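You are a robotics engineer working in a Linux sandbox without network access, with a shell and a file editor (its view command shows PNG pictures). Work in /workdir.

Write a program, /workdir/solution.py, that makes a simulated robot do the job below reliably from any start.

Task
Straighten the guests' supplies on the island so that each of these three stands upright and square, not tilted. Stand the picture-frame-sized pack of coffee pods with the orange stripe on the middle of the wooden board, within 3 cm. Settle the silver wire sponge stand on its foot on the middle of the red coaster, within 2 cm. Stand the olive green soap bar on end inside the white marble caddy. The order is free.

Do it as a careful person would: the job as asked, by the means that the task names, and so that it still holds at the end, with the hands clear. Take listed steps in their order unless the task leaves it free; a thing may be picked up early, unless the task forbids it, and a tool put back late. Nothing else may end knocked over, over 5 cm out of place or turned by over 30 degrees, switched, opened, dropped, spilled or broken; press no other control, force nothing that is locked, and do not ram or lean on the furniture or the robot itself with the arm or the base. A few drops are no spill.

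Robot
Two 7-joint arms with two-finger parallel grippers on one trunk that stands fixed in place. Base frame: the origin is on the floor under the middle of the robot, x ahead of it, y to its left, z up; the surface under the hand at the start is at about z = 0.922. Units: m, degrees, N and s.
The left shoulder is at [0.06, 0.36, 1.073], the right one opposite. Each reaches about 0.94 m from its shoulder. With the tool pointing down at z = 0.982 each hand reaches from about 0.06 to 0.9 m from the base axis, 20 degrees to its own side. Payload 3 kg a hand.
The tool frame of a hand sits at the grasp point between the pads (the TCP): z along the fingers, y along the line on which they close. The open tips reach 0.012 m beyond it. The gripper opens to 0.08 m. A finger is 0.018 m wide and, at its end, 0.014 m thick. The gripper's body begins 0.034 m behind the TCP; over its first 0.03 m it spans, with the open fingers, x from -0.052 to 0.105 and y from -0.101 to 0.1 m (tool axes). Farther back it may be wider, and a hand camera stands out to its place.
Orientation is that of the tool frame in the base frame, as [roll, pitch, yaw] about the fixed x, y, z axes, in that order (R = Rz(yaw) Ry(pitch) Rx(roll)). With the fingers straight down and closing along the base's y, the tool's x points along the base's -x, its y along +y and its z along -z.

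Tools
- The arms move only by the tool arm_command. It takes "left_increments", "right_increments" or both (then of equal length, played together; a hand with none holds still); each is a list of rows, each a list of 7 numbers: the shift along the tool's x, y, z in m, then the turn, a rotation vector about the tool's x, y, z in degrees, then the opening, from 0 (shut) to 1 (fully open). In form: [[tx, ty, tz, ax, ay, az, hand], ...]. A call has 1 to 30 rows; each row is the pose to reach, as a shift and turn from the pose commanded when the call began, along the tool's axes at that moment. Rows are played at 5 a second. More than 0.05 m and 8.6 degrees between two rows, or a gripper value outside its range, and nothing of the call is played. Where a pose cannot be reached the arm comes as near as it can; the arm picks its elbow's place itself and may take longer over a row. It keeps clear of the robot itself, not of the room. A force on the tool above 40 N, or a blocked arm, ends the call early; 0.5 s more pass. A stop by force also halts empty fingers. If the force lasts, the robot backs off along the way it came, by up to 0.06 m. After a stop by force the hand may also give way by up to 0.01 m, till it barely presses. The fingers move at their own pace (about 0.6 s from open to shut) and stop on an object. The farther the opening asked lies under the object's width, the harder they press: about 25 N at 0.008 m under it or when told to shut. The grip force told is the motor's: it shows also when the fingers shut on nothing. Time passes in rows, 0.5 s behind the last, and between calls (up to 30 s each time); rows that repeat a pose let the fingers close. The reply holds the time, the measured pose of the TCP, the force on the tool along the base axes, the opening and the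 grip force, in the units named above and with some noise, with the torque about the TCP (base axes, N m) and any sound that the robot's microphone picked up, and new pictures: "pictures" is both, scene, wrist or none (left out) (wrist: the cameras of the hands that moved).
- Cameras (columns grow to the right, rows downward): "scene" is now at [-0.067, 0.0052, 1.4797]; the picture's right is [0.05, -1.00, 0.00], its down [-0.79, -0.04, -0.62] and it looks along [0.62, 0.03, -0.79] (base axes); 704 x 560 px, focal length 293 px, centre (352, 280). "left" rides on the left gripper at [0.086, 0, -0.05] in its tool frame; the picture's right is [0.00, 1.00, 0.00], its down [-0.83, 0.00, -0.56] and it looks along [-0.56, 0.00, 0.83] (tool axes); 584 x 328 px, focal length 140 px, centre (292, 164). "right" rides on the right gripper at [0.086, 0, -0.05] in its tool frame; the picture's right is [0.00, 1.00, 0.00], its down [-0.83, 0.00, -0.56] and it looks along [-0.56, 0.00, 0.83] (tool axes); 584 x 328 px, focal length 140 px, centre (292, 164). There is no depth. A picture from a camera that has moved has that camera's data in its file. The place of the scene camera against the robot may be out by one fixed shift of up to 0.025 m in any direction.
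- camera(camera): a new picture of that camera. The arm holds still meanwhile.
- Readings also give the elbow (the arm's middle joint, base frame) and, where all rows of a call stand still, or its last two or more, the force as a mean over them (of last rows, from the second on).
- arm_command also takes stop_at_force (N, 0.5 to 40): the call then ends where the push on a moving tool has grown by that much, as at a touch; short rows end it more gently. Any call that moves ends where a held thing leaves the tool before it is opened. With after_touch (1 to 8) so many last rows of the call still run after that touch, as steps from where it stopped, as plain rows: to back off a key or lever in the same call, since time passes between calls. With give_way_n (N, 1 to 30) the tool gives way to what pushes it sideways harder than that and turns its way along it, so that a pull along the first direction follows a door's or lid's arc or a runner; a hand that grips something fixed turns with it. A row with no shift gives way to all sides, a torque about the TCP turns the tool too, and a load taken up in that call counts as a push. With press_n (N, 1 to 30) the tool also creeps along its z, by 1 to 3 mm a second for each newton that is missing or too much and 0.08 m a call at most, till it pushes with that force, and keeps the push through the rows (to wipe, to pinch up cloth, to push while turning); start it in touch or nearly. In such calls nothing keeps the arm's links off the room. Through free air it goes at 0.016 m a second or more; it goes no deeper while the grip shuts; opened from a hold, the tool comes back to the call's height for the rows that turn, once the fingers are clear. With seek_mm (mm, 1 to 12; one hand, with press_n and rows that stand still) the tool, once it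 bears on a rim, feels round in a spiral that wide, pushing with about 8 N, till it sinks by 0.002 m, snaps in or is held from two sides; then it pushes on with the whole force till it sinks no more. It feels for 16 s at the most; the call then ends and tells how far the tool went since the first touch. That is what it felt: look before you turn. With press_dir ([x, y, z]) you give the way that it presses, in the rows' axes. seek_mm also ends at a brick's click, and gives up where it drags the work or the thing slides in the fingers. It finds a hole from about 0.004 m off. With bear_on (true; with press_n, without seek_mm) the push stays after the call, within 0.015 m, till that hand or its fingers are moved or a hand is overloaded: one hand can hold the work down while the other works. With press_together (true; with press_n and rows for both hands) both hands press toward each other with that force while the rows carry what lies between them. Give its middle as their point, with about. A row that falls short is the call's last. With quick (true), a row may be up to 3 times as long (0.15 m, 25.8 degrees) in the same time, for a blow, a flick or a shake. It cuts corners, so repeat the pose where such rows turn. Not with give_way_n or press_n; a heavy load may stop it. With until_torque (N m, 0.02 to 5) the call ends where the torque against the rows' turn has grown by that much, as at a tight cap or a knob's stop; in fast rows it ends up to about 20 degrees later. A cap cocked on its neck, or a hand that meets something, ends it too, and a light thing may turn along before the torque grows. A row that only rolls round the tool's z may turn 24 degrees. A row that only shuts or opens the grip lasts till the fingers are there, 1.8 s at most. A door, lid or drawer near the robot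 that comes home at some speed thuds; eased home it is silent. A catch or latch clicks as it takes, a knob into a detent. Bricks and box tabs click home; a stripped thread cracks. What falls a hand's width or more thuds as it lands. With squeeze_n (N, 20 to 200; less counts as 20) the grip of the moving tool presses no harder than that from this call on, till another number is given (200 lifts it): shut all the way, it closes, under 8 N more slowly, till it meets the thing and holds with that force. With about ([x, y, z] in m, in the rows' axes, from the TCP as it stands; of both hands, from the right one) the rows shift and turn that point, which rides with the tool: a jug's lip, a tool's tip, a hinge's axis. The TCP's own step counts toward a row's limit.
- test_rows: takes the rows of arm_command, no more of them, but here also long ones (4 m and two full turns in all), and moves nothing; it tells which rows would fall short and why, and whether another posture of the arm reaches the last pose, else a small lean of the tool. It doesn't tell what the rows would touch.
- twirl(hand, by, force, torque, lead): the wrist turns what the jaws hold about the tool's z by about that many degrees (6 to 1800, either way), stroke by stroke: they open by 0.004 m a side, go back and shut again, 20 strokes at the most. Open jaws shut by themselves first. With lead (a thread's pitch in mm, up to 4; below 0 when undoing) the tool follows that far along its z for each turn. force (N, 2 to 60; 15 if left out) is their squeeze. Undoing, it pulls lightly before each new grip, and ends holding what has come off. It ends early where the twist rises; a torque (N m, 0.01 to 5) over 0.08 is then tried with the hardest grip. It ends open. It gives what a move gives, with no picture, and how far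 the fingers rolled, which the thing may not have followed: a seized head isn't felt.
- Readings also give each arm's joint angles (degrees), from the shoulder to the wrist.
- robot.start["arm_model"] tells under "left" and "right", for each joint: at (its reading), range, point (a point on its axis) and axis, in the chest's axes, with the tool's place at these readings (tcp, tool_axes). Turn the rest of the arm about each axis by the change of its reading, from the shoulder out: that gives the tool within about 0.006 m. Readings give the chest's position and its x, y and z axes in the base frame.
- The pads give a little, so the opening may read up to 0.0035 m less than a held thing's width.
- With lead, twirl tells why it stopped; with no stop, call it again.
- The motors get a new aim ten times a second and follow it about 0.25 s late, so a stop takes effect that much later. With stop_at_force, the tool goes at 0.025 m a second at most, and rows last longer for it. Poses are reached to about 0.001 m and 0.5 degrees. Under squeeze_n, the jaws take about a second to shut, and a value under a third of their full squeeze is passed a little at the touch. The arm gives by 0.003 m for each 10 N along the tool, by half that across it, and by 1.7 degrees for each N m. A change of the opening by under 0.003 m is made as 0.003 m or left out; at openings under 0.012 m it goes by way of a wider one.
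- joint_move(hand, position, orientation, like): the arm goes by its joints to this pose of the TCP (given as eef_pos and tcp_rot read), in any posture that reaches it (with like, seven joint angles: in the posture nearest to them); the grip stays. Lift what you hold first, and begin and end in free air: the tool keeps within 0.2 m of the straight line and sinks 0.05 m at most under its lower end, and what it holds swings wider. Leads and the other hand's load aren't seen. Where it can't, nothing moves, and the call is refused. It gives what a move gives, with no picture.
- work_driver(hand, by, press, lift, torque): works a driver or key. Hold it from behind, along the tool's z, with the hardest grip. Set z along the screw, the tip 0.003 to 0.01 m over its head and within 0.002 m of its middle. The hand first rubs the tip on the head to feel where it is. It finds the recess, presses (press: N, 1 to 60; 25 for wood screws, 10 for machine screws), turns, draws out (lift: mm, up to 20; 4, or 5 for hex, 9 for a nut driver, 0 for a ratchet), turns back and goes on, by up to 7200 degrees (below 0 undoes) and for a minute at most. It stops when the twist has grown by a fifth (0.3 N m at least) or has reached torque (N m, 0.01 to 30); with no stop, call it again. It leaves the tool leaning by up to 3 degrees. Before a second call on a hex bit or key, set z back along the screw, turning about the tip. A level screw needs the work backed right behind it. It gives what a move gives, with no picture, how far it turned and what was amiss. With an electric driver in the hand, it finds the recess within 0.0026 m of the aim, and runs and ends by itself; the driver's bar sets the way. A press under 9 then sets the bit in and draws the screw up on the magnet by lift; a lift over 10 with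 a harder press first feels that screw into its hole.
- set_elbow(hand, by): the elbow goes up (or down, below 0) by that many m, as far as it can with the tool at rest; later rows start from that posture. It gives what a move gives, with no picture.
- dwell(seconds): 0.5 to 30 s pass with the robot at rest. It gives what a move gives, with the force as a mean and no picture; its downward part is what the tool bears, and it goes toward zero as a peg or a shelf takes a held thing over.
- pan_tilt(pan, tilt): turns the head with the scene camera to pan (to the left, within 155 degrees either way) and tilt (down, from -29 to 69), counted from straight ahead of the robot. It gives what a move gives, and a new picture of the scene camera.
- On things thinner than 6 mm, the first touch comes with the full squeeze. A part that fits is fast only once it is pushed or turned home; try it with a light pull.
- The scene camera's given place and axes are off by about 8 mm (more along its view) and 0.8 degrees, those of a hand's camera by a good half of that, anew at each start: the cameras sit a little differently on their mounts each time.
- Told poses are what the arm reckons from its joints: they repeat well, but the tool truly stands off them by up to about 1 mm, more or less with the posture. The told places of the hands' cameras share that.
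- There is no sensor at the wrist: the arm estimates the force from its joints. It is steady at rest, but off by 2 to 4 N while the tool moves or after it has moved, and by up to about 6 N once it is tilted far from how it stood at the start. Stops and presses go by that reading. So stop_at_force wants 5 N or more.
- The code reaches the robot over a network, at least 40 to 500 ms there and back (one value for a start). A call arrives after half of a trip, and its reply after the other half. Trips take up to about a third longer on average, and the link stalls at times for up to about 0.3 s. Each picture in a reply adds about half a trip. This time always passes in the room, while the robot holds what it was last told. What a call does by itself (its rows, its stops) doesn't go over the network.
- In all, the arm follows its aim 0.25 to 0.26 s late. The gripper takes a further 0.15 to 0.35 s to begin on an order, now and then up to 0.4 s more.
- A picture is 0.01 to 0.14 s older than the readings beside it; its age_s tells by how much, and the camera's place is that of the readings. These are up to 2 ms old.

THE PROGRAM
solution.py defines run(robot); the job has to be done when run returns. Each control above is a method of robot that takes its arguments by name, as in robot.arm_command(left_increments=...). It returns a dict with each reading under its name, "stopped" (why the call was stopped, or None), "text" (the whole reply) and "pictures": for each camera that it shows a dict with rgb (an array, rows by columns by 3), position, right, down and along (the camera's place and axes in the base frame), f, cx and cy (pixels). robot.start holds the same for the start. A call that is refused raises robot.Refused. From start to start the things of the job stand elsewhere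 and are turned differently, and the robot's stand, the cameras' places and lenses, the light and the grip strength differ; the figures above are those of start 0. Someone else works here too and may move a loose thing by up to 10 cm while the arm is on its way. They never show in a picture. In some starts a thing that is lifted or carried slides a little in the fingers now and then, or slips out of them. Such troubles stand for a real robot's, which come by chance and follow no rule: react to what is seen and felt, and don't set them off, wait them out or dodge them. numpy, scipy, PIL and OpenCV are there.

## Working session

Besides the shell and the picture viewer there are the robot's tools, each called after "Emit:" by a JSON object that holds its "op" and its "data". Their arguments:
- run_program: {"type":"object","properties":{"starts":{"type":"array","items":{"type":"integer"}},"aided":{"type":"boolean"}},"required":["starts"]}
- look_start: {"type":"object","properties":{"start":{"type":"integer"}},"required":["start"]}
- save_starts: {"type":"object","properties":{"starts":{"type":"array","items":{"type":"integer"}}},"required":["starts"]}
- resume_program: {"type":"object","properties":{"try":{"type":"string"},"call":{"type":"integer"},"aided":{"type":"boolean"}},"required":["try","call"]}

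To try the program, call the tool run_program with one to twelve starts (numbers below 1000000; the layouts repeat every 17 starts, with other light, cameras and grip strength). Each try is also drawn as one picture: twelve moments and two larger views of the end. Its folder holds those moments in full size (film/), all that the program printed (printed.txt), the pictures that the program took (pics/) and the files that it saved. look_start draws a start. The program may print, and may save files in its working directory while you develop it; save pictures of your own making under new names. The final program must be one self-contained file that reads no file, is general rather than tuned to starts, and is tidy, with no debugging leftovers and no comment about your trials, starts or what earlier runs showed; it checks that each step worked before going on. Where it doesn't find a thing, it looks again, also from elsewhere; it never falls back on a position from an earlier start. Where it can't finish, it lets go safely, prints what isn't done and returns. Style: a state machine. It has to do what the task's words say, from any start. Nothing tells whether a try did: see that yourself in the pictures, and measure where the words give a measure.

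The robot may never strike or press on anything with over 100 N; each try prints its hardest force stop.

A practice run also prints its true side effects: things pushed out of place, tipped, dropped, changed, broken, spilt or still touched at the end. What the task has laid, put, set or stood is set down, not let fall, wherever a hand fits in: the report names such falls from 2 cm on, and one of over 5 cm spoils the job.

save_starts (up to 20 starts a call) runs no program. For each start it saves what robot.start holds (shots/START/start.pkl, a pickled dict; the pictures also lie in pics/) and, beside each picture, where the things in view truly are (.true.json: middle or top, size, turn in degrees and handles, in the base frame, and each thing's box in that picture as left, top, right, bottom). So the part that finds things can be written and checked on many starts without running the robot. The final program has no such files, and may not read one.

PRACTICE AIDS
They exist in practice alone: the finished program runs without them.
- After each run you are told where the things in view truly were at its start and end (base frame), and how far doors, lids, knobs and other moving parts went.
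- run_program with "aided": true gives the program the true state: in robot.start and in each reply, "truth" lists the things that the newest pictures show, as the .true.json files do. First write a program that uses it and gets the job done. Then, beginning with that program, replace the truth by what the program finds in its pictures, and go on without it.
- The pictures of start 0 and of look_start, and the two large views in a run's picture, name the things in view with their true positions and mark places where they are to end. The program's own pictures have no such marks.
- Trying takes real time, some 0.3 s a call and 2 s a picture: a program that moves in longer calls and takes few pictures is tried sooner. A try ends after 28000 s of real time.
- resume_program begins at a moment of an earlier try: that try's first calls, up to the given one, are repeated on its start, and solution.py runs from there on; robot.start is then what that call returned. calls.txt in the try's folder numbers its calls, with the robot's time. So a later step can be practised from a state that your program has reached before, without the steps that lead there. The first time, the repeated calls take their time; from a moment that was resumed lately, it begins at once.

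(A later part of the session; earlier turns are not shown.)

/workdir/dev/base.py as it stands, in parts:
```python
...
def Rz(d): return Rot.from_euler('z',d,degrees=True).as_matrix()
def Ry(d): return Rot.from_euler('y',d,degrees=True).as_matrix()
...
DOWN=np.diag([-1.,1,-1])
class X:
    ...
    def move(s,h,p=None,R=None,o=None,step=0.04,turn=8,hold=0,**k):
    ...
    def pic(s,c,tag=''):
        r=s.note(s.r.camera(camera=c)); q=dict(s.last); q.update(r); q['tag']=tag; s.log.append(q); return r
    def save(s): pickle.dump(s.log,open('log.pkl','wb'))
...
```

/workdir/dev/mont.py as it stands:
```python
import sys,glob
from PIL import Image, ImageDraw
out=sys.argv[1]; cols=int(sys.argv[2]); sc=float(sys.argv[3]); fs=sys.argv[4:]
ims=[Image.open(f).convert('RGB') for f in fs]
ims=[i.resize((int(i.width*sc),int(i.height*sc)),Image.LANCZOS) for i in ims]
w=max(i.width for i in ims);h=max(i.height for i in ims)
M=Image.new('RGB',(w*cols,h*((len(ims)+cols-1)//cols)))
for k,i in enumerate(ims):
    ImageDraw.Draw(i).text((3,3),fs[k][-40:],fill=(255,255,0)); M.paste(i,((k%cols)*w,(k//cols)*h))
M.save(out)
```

View /workdir/dev/a.png

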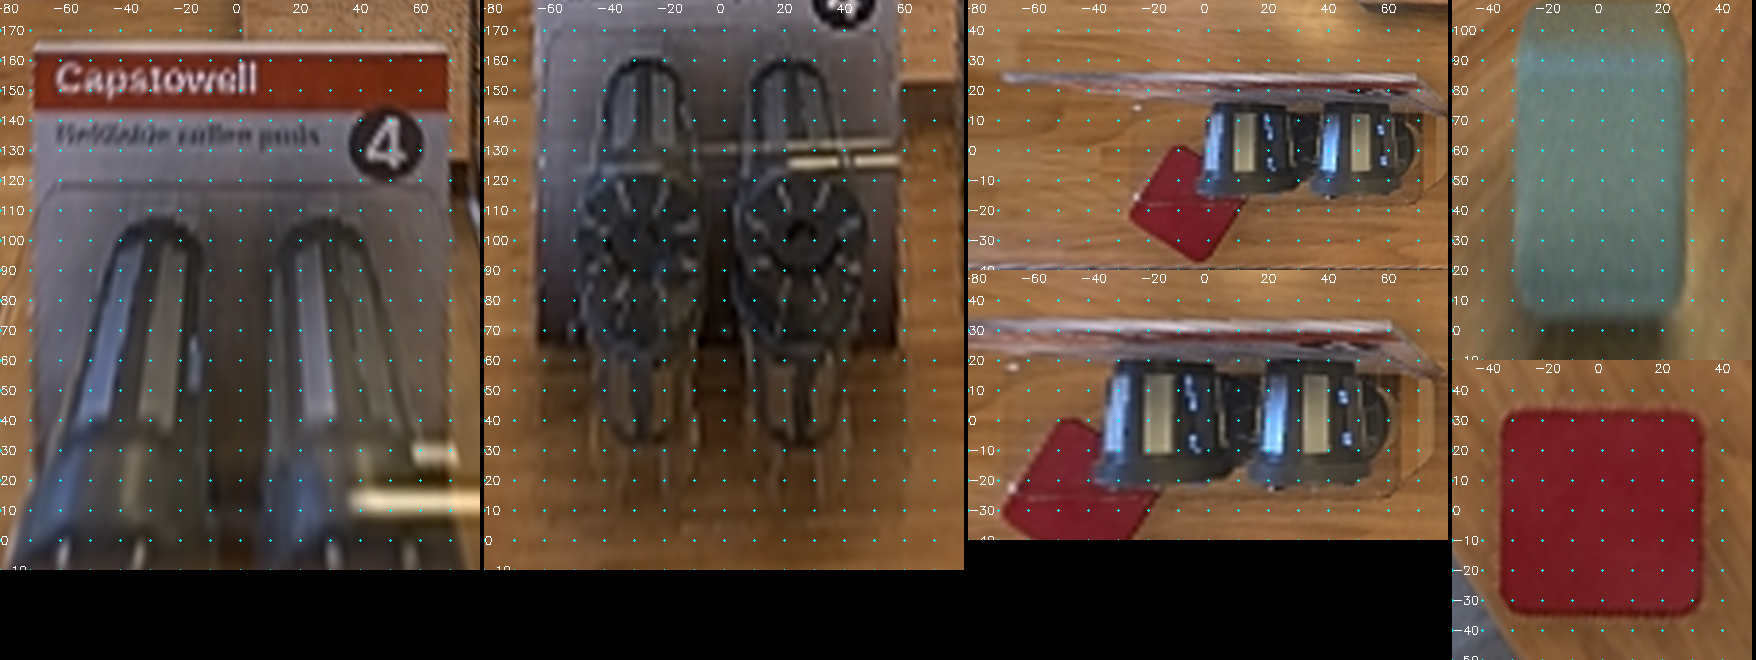

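View /workdir/dev/b.png

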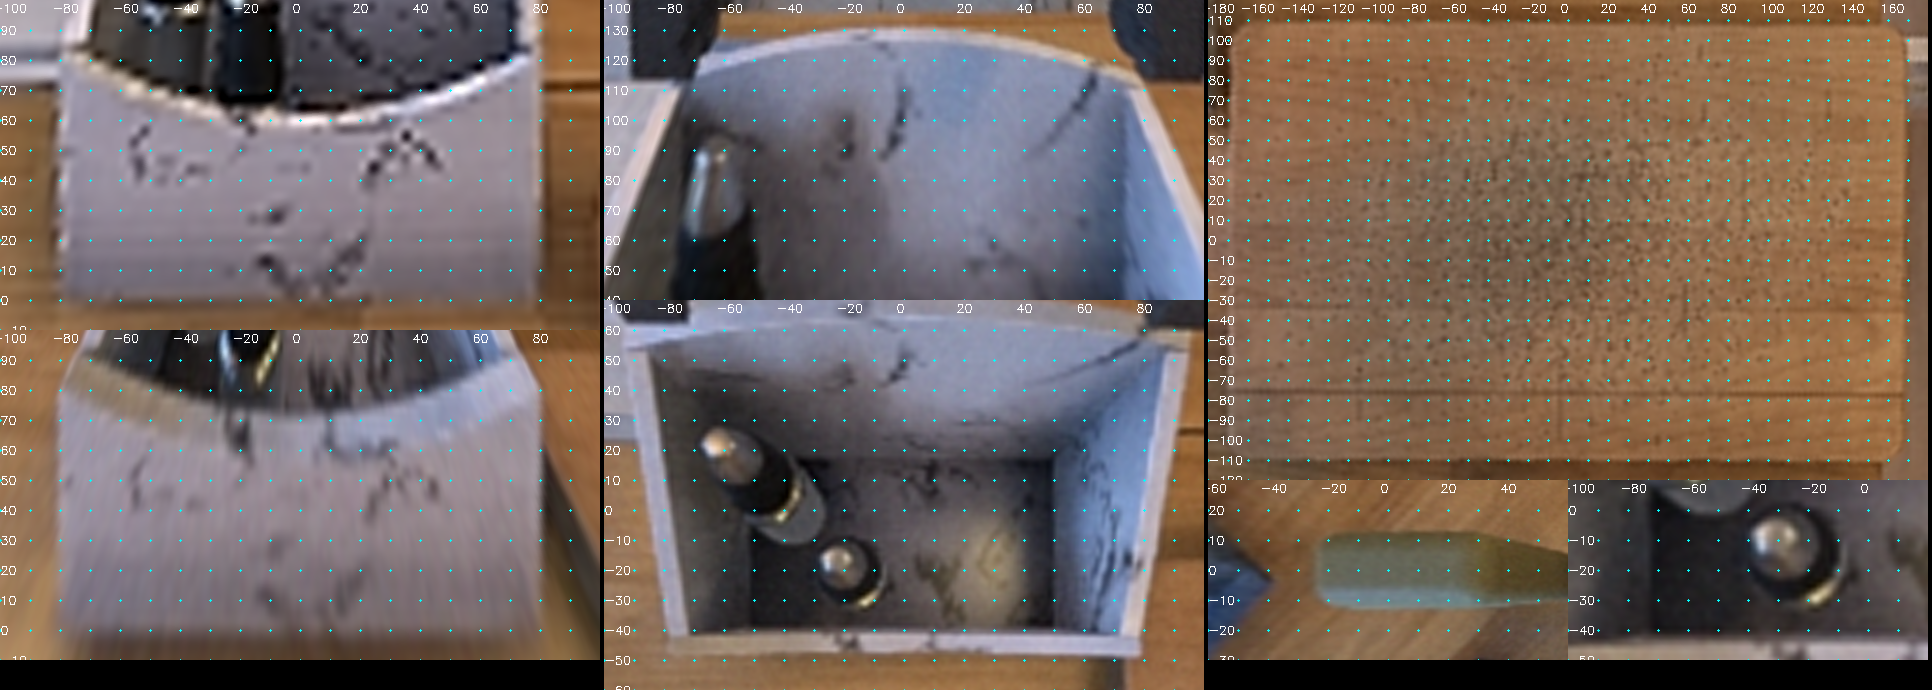

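```bash
cd /workdir; cp dev/base.py solution.py; cat >> solution.py <<'E'
def run(robot):
    x=X(robot); T=x.T
    x.move('left',[0.45,0.2,1.3],Rz(-90)@Ry(-35)@DOWN)
    x.move('right',[0.45,-0.06,1.26],DOWN,hold=2); x.pic('left','hand')
    x.move('right',None,None,o=0.45,hold=4); x.pic('left','hand')
    x.move('right',[0.45,0.02,1.26],Rz(90)@DOWN,hold=2); x.pic('left','hand')
    r=robot.test_rows(right_increments=[[0,0,0.1,0,0,0,1],[0,0.5,0.1,0,0,0,1],[0,0,0,0,0,170,1],[0,0,0,0,0,300,1]]); print({k:v for k,v in r.items() if k!='truth'})
    r=robot.test_rows(right_increments=[[0,0,0.1,0,0,0,1]]); print({k:v for k,v in r.items() if k!='truth'})
    x.move('left',[0.38,0.5,1.28],Rz(-90)@DOWN)
    def st(h,n,tag):
        x.pic('scene',tag); r=x.pic(h,tag); l=x.last
        print(tag,l[h+'_eef_pos'],l[h+'_force'],l[h+'_moment'],l[h+'_opening'],l[h+'_grip_force'],{k:T[n][k] for k in('centre','yaw','tilt','foot_top_z')})
    def pp(h,n,g,flip,goal,gyaw,w,sq,lift):
        t=T[n]; c=np.array([*t['centre'][:2],0.922]); p=c+Rz(t['yaw'])@g; R=Rz(t['yaw']+flip)@DOWN
        x.move(h,[*p[:2],1.2],R,o=1); x.move(h,p+[0,0,.05],R); st(h,n,'hover'); x.move(h,p,R,step=.015); st(h,n,'at')
        x.move(h,p,R,o=(w+.01)/.08); x.move(h,p,R,o=0,squeeze_n=sq,hold=2); st(h,n,'shut')
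        x.move(h,p+[0,0,lift],R,step=.02); st(h,n,'lifted')
        q=np.array(goal)+Rz(gyaw)@g; Q=Rz(gyaw+flip)@DOWN
        x.move(h,[*q[:2],p[2]+lift],Q,step=.03,turn=6); st(h,n,'over')
        x.move(h,q+[0,0,.006],Q,step=.015); st(h,n,'near')
        r=x.move(h,q-[0,0,.01],Q,step=.001,stop_at_force=5); print(r['text']); st(h,n,'down')
        x.move(h,None,None,o=(w+.009)/.08,hold=2); st(h,n,'open')
        x.move(h,[*q[:2],1.2],Q,step=.02); st(h,n,'away')
    pp('right','pack of refillable pods',[0,.025,.148],180,[.527,-.179,.944],-90,.003,20,.21)
    pp('right','wire sponge stand',[0,.0225,.172],180,[.274,.117,.927],-32,.031,25,.04)
    x.move('right',[0.38,-.45,1.28],Rz(90)@DOWN)
    pp('left','olive soap bar',[0,0,.083],180,[.647,.063,.929],180,.028,40,.10)
    x.save()
E
```

```text
(no output)
```

Emit:
{"op": "run_program", "data": {"starts": [0], "aided": true}}

```text
start 0: the program ran to its end; ended at 131 s after 98 calls; force stops 0; side effects: soap bar tipped; soap bar was dropped, not set down; pack of refillable pods was let fall 3 cm into its place; picture: runs/003_start0/film.png
truly, at the start (base frame, m): pack of refillable pods middle [0.319, -0.012, 1.004], turned -90.0 degrees; serving board top [0.527, -0.179, 0.944], turned -90.0 degrees; wire sponge stand middle [0.342, -0.143, 1.014], turned -13.0 degrees; silicone coaster middle [0.274, 0.117, 0.924], turned -32.0 degrees; olive soap bar middle [0.369, 0.342, 0.968], turned -136.0 degrees; marble caddy well top [0.647, 0.091, 0.929], turned -90.0 degrees; wooden board middle [0.527, -0.179, 0.933], turned -90.0 degrees; marble caddy middle [0.647, 0.091, 0.985], turned -90.0 degrees; bottle stopper middle [0.63, 0.112, 0.975], turned -96.0 degrees; bottle stopper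 middle [0.661, 0.143, 0.983], turned -96.0 degrees; sprung end of the grey-tipped tension rod middle [0.35, 0.467, 0.93], slid to -0.0 (shut 0.0, open 0.05); sprung end of the white-tipped tension rod middle [0.592, -0.419, 0.885], slid to -0.0 (shut 0.0, open 0.05); white-tipped tension rod middle [0.403, -0.419, 0.885], turned 0.0 degrees; hand towel middle [0.575, 0.598, 0.933], its own corners [[0.487, 0.46, 0.925], [0.494, 0.457, 0.93], [0.501, 0.459, 0.936], [0.488, 0.475, 0.941]], 26% lying open; hand towel middle [0.789, 0.399, 0.928], its own corners [[0.701, 0.117, 0.925], [0.704, 0.117, 0.931], [0.707, 0.674, 0.931], [0.705, 0.676, 0.925]], 53% lying open
truly, at the end (base frame, m): pack of refillable pods middle [0.36, -0.013, 1.004], turned -89.0 degrees; serving board top [0.527, -0.179, 0.944], turned -90.0 degrees; wire sponge stand middle [0.343, -0.142, 1.014], turned -13.0 degrees; silicone coaster middle [0.274, 0.117, 0.924], turned -32.0 degrees; olive soap bar middle [0.297, 0.281, 0.936], turned -40.0 degrees; marble caddy well top [0.647, 0.091, 0.929], turned -90.0 degrees; marble caddy middle [0.647, 0.091, 0.985], turned -90.0 degrees; bottle stopper middle [0.63, 0.112, 0.975], turned -96.0 degrees; bottle stopper middle [0.661, 0.143, 0.983], turned -96.0 degrees; wooden board middle [0.527, -0.179, 0.933], turned -90.0 degrees; white-tipped tension rod middle [0.403, -0.419, 0.885], turned 0.0 degrees; sprung end of the white-tipped tension rod middle [0.592, -0.419, 0.885], slid to -0.0 (shut 0.0, open 0.05)
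truly, parts that move: sprung end of the grey-tipped tension rod slides from 0 (shut) to 50 (open) mm: -0 at the start, -0 to -0 on the way, -0 at the end; sprung end of the white-tipped tension rod slides from 0 (shut) to 50 (open) mm: -0 at the start, -0 to -0 on the way, -0 at the end; right island drawer slides from 0 (shut) to 300 (open) mm: 0 at the start, 0 to 0 on the way, 0 at the end; left island drawer slides from 0 (shut) to 300 (open) mm: 0 at the start, 0 to 0 on the way, 0 at the end
1.3, 0.0, 1.4] [0.09, -0.26, 0.05] 0.0799 0.0 {'centre': [0.369, 0.342, 0.968], 'yaw': -136.0, 'tilt': 0, 'foot_top_z': [0.922, 1.014]}
shut [0.3687, 0.3416, 1.0049] [-0.2, -0.7, 1.1] [0.17, -0.06, 0.02] 0.0281 25.0 {'centre': [0.369, 0.342, 0.968], 'yaw': -136.0, 'tilt': 0, 'foot_top_z': [0.922, 1.014]}
STOP stopped in row 6 (left hand): the held thing left the tool; the commanded pose is now the measured one
lifted [0.3688, 0.3427, 1.1058] [-0.4, 0.6, 0.0] [-0.15, -0.05, 0.01] 0.0 17.9 {'centre': [0.297, 0.281, 0.936], 'yaw': -40.0, 'tilt': 90, 'foot_top_z': [0.922, 0.95]}
over [0.6467, 0.063, 1.105] [-0.1, 0.7, 0.8] [0.06, -0.09, 0.05] 0.0 17.6 {'centre': [0.297, 0.281, 0.936], 'yaw': -40.0, 'tilt': 90, 'foot_top_z': [0.922, 0.95]}
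near [0.648, 0.0621, 1.0182] [0.0, -0.6, 1.4] [0.0, -0.07, 0.03] 0.0 17.7 {'centre': [0.297, 0.281, 0.936], 'yaw': -40.0, 'tilt': 90, 'foot_top_z': [0.922, 0.95]}
STOP stopped in row 17 (left hand): the force on the tool changed by as much as was asked; the commanded pose now lies on the row's line, as far along as the tool got
time_s: 121.6
left_eef_pos: [0.6469, 0.0634, 1.0028]
left_tcp_rot: [179.8, 0.3, -179.8]
left_force: [0.7, -0.1, 2.9]
left_moment: [0.1, -0.02, 0.13]
left_opening: 0.0
left_grip_force: 16.8
left_joint angles: [-4.9, 26.9, 37.0, 97.8, -18.5, 61.2, 38.4]
left_elbow: [0.265, 0.3279, 1.3248]
right_eef_pos: [0.3792, -0.4488, 1.279]
right_tcp_rot: [-179.8, 0.2, -89.9]
right_force: [0.3, 0.6, 1.7]
right_moment: [-0.08, 0.03, 0.01]
right_opening: 0.04
right_grip_force: 0.0
right_joint angles: [15.1, -42.0, -19.0, 123.4, -12.4, 96.6, -90.8]
right_elbow: [-0.0811, -0.4262, 1.3601]
left joints allow a turn about the tool's z of: [270.0, -90.0]
chest position: [0.0, -0.0, 1.073]
chest axes: [[1.0, 0.0, 0.0], [0.0, 1.0, 0.0], [0.0, 0.0, 1.0]]
head pan, tilt: [3.1, 51.9]
stopped in row 17 (left hand): the force on the tool changed by as much as was asked; the commanded pose now lies on the row's line, as far along as the tool got
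down [0.6469, 0.0634, 1.0028] [0.7, -0.1, 2.9] [0.1, -0.02, 0.13] 0.0 16.8 {'centre': [0.297, 0.281, 0.936], 'yaw': -40.0, 'tilt': 90, 'foot_top_z': [0.922, 0.95]}
open [0.6469, 0.0634, 1.0029] [0.6, -0.2, 3.0] [0.12, -0.02, 0.13] 0.037 0.0 {'centre': [0.297, 0.281, 0.936], 'yaw': -40.0, 'tilt': 90, 'foot_top_z': [0.922, 0.95]}
away [0.6475, 0.0634, 1.1999] [0.6, 0.0, -0.2] [-0.02, 0.01, 0.08] 0.037 0.1 {'centre': [0.297, 0.281, 0.936], 'yaw': -40.0, 'tilt': 90, 'foot_top_z': [0.922, 0.95]}
```

```bash
cd /workdir; grep -vE '^(left_|right_|chest|head|time_s|left j|right j|stopped)' runs/003_start0/printed.txt | cut -c1-900; P=runs/003_start0/pics; python3 dev/mont.py dev/a.png 3 1.1 $(ls $P/*left.png | sed -n 2,4p) $(ls $P/*right.png | sed -n '3,5p;12,14p')
```

```text
{'stopped': None, 'text': "right hand would fall short: row 2, 4 (row 2: the arm would meet the robot's body; short by 0.02 m and 0.0 degrees; another posture of the arm reaches the last pose)", 'right hand would fall short': "row 2, 4 (row 2: the arm would meet the robot's body; short by 0.02 m and 0.0 degrees; another posture of the arm reaches the last pose)", 'pictures': {}}
{'stopped': None, 'text': 'every row is in reach', 'every row is in reach': '', 'pictures': {}}
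hover [0.3435, -0.0114, 1.1204] [0.8, 0.1, 2.0] [-0.08, 0.05, 0.08] 0.0799 0.0 {'centre': [0.319, -0.012, 1.004], 'yaw': -90.0, 'tilt': 0, 'foot_top_z': [0.922, 1.086]}
at [0.3437, -0.0123, 1.0702] [1.8, -0.3, 0.8] [-0.05, 0.06, 0.2] 0.0799 0.0 {'centre': [0.319, -0.012, 1.004], 'yaw': -90.0, 'tilt': 0, 'foot_top_z': [0.922, 1.086]}
shut [0.3438, -0.0122, 1.0699] [1.2, -0.9, 0.3] [-0.11, 0.25, 0.09] 0.0024 24.6 {'centre': [0.319, -0.012, 1.004], 'yaw': -90.0, 'tilt': 0, 'foot_top_z': [0.922, 1.086]}
STOP stopped in row 5 (right hand): the held thing left the tool; the commanded pose is now the measured one
short 0.1255014740949284 time_s: 30.5
lifted [0.3441, -0.0126, 1.1545] [0.4, 0.1, 2.1] [-0.14, 0.12, -0.12] 0.0 6.6 {'centre': [0.36, -0.013, 1.004], 'yaw': -89.0, 'tilt': 0, 'foot_top_z': [0.922, 1.086]}
over [0.5527, -0.1796, 1.2795] [1.3, 1.1, 1.1] [-0.3, 0.28, 0.03] 0.0 6.2 {'centre': [0.36, -0.013, 1.004], 'yaw': -89.0, 'tilt': 0, 'foot_top_z': [0.922, 1.086]}
near [0.5518, -0.1786, 1.0987] [1.7, -0.3, 1.5] [-0.04, 0.18, 0.12] 0.0 6.6 {'centre': [0.36, -0.013, 1.004], 'yaw': -89.0, 'tilt': 0, 'foot_top_z': [0.922, 1.086]}
down [0.5517, -0.1786, 1.0813] [1.7, -0.9, 1.0] [0.09, 0.06, 0.11] 0.0 6.9 {'centre': [0.36, -0.013, 1.004], 'yaw': -89.0, 'tilt': 0, 'foot_top_z': [0.922, 1.086]}
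open [0.5517, -0.1786, 1.0814] [1.7, -1.0, 1.2] [0.1, 0.07, 0.11] 0.0119 0.1 {'centre': [0.36, -0.013, 1.004], 'yaw': -89.0, 'tilt': 0, 'foot_top_z': [0.922, 1.086]}
away [0.5518, -0.1796, 1.2002] [1.1, -0.7, 0.8] [0.04, 0.27, 0.02] 0.0119 0.1 {'centre': [0.36, -0.013, 1.004], 'yaw': -89.0, 'tilt': 0, 'foot_top_z': [0.922, 1.086]}
hover [0.3474, -0.1206, 1.1442] [1.1, -0.4, 0.8] [-0.06, 0.17, 0.0] 0.0799 0.1 {'centre': [0.342, -0.143, 1.014], 'yaw': -13.0, 'tilt': 0, 'foot_top_z': [0.922, 1.107]}
at [0.3467, -0.1206, 1.0938] [1.9, -2.0, 0.0] [0.24, 0.15, 0.12] 0.0799 0.0 {'centre': [0.342, -0.143, 1.014], 'yaw': -13.0, 'tilt': 0, 'foot_top_z': [0.922, 1.107]}
shut [0.3469, -0.1211, 1.0941] [1.7, -2.1, 0.0] [0.2, 0.24, 0.17] 0.0321 25.3 {'centre': [0.343, -0.143, 1.014], 'yaw': -13.0, 'tilt': 0, 'foot_top_z': [0.922, 1.107]}
STOP stopped in row 2 (right hand): the held thing left the tool; the commanded pose is now the measured one
lifted [0.3474, -0.1214, 1.1345] [2.2, -0.6, 0.0] [-0.09, 0.35, -0.1] 0.0 15.4 {'centre': [0.343, -0.142, 1.014], 'yaw': -13.0, 'tilt': 0, 'foot_top_z': [0.922, 1.107]}
over [0.2855, 0.136, 1.134] [1.8, -0.2, 1.3] [-0.04, 0.09, 0.04] 0.0 16.0 {'centre': [0.343, -0.142, 1.014], 'yaw': -13.0, 'tilt': 0, 'foot_top_z': [0.922, 1.107]}
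near [0.2866, 0.1361, 1.1046] [1.7, -0.5, 1.8] [-0.01, 0.21, 0.12] 0.0 15.6 {'centre': [0.343, -0.142, 1.014], 'yaw': -13.0, 'tilt': 0, 'foot_top_z': [0.922, 1.107]}
down [0.2861, 0.1361, 1.0893] [1.5, 0.6, 2.7] [-0.16, 0.04, 0.2] 0.0 15.7 {'centre': [0.343, -0.142, 1.014], 'yaw': -13.0, 'tilt': 0, 'foot_top_z': [0.922, 1.107]}
open [0.2861, 0.1362, 1.0894] [1.1, 0.1, 2.7] [-0.03, 0.13, 0.13] 0.04 0.0 {'centre': [0.343, -0.142, 1.014], 'yaw': -13.0, 'tilt': 0, 'foot_top_z': [0.922, 1.107]}
away [0.2859, 0.1358, 1.2006] [2.3, -0.4, 0.4] [0.02, 0.38, -0.16] 0.04 0.0 {'centre': [0.343, -0.142, 1.014], 'yaw': -13.0, 'tilt': 0, 'foot_top_z': [0.922, 1.107]}
hover [0.369, 0.3413, 1.0551] [-0.2, 0.7, 1.1] [-0.09, -0.12, 0.05] 0.0799 0.1 {'centre': [0.369, 0.342, 0.968], 'yaw': -136.0, 'tilt': 0, 'foot_top_z': [0.922, 1.014]}
at [0.37, 0.3417, 1.0052] [-1.3, 0.0, 1.4] [0.09, -0.26, 0.05] 0.0799 0.0 {'centre': [0.369, 0.342, 0.968], 'yaw': -136.0, 'tilt': 0, 'foot_top_z': [0.922, 1.014]}
shut [0.3687, 0.3416, 1.0049] [-0.2, -0.7, 1.1] [0.17, -0.06, 0.02] 0.0281 25.0 {'centre': [0.369, 0.342, 0.968], 'yaw': -136.0, 'tilt': 0, 'foot_top_z': [0.922, 1.014]}
STOP stopped in row 6 (left hand): the held thing left the tool; the commanded pose is now the measured one
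lifted [0.3688, 0.3427, 1.1058] [-0.4, 0.6, 0.0] [-0.15, -0.05, 0.01] 0.0 17.9 {'centre': [0.297, 0.281, 0.936], 'yaw': -40.0, 'tilt': 90, 'foot_top_z': [0.922, 0.95]}
over [0.6467, 0.063, 1.105] [-0.1, 0.7, 0.8] [0.06, -0.09, 0.05] 0.0 17.6 {'centre': [0.297, 0.281, 0.936], 'yaw': -40.0, 'tilt': 90, 'foot_top_z': [0.922, 0.95]}
near [0.648, 0.0621, 1.0182] [0.0, -0.6, 1.4] [0.0, -0.07, 0.03] 0.0 17.7 {'centre': [0.297, 0.281, 0.936], 'yaw': -40.0, 'tilt': 90, 'foot_top_z': [0.922, 0.95]}
STOP stopped in row 17 (left hand): the force on the tool changed by as much as was asked; the commanded pose now lies on the row's line, as far along as the tool got
down [0.6469, 0.0634, 1.0028] [0.7, -0.1, 2.9] [0.1, -0.02, 0.13] 0.0 16.8 {'centre': [0.297, 0.281, 0.936], 'yaw': -40.0, 'tilt': 90, 'foot_top_z': [0.922, 0.95]}
open [0.6469, 0.0634, 1.0029] [0.6, -0.2, 3.0] [0.12, -0.02, 0.13] 0.037 0.0 {'centre': [0.297, 0.281, 0.936], 'yaw': -40.0, 'tilt': 90, 'foot_top_z': [0.922, 0.95]}
away [0.6475, 0.0634, 1.1999] [0.6, 0.0, -0.2] [-0.02, 0.01, 0.08] 0.037 0.1 {'centre': [0.297, 0.281, 0.936], 'yaw': -40.0, 'tilt': 90, 'foot_top_z': [0.922, 0.95]}
```

View /workdir/dev/a.png

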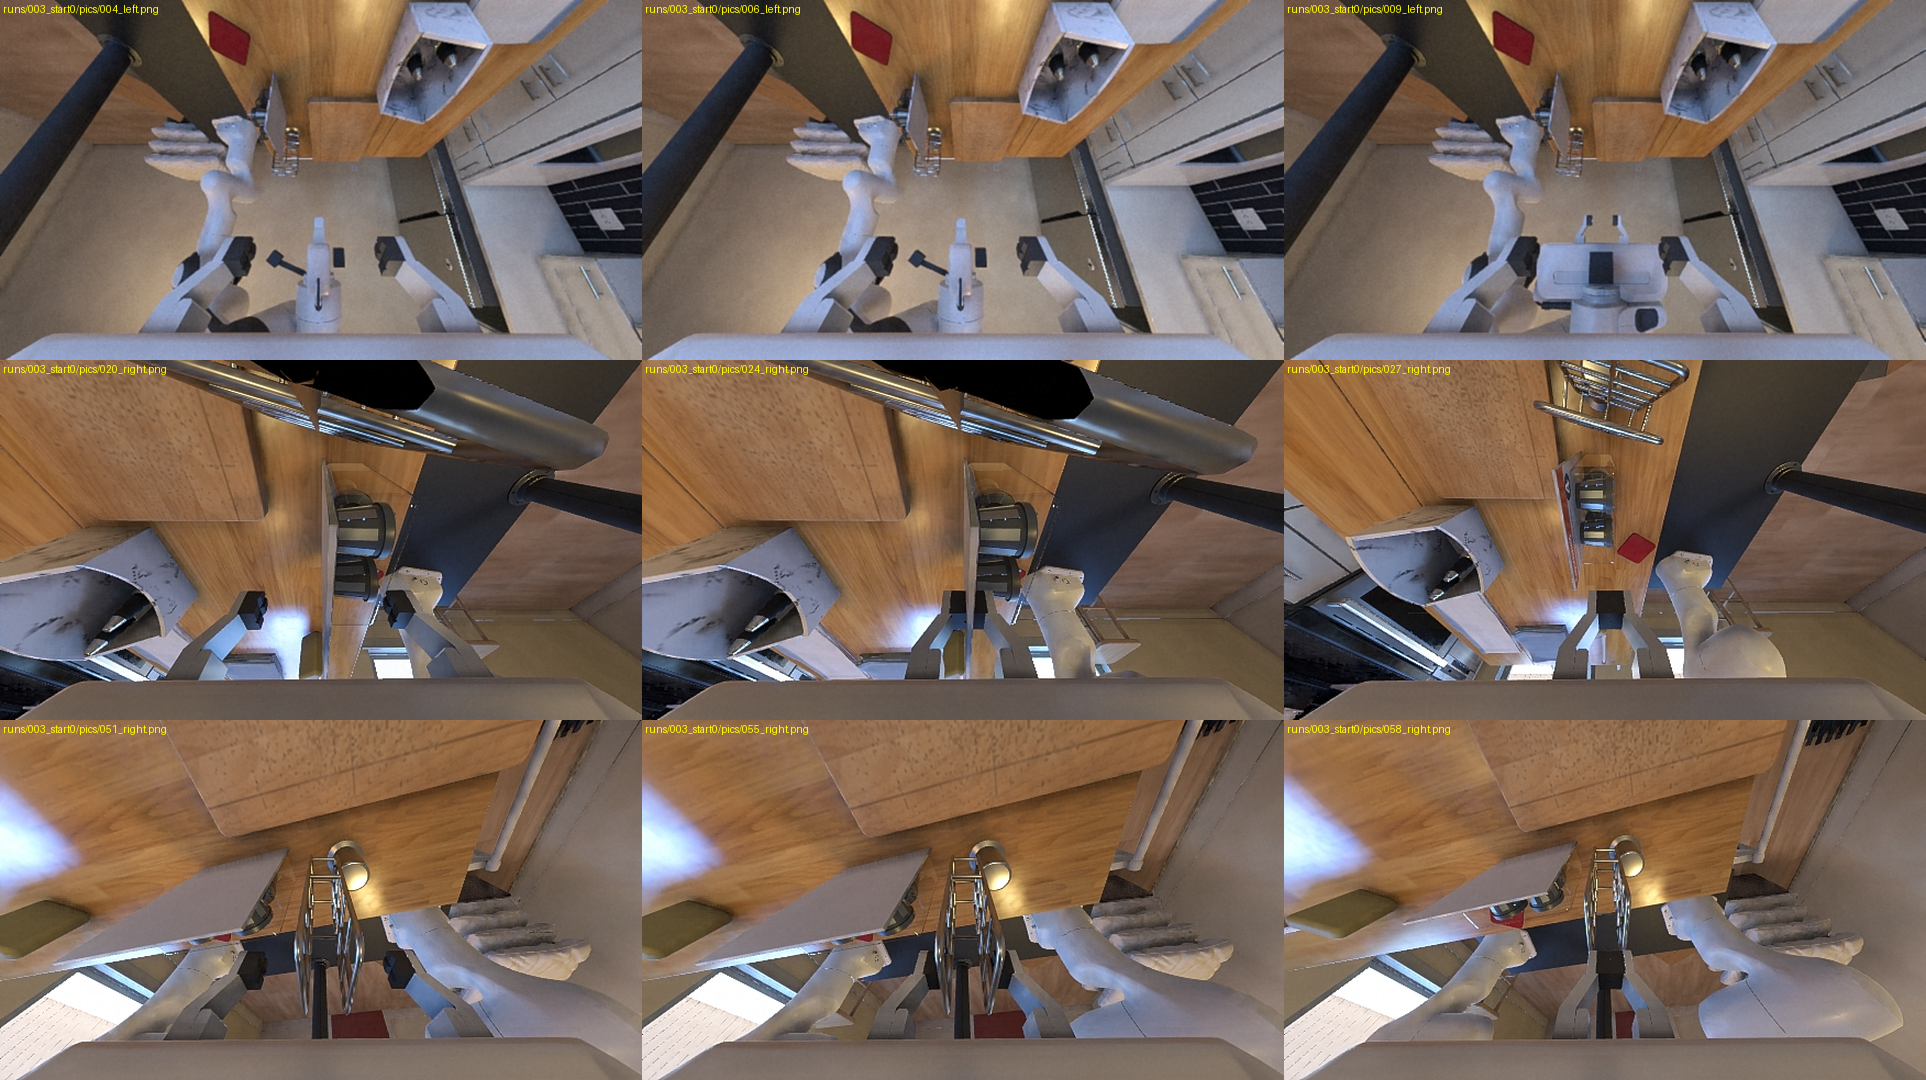

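```bash
cd /workdir; cp dev/base.py solution.py; cat >> solution.py <<'E'
def run(robot):
    x=X(robot); T=x.T
    PARK={'left':([0.38,0.5,1.28],Rz(-45)@DOWN),'right':([0.38,-.45,1.28],Rz(45)@DOWN)}
    for h in PARK: x.move(h,*PARK[h])
    def st(h,n,tag):
        r=x.pic(h,tag); l=x.last
        print(n[:6],tag,l[h+'_eef_pos'],l[h+'_opening'],l[h+'_grip_force'],[T[n][k] for k in('centre','yaw','tilt')])
    def pp(n,g,w,sq,lift):
        t=T[n]; c=np.array([*t['centre'][:2],0.922]); p=c+Rz(t['yaw'])@g
        h='left' if c[1]>0.05 else 'right'; mid=-60 if h=='left' else 60
        R=Rz((t['yaw']-mid+90)%180-90+mid)@DOWN
        x.move(h,[*p[:2],1.2],R,o=1); x.move(h,p+[0,0,.05],R); st(h,n,'hover')
        t=T[n]; c=np.array([*t['centre'][:2],0.922]); p=c+Rz(t['yaw'])@g;R=Rz((t['yaw']-mid+90)%180-90+mid)@DOWN
        x.move(h,p+[0,0,.05],R)
        x.move(h,p,R,step=.015)
        x.move(h,p,R,o=(w+.01)/.08); x.move(h,p,R,o=0,squeeze_n=sq,hold=2); st(h,n,'shut')
        x.move(h,p+[0,0,lift],R,step=.01); st(h,n,'lifted')
        if x.last[h+'_opening']>0.001:
            x.move(h,p+[0,0,.006],R,step=.015); st(h,n,'near')
            r=x.move(h,p-[0,0,.01],R,step=.001,stop_at_force=5); st(h,n,'down'); print(r[h+'_force'])
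            x.move(h,None,None,o=(w+.009)/.08,hold=2)
        x.move(h,[*p[:2],1.2],R,step=.02); st(h,n,'away')
        x.move(h,*PARK[h])
    pp('pack of refillable pods',[0,.025,.143],.003,20,.1)
    pp('wire sponge stand',[0,.0225,.160],.031,200,.1)
    pp('olive soap bar',[0,0,.081],.028,200,.10)
    x.save()
E
```

```text
(no output)
```

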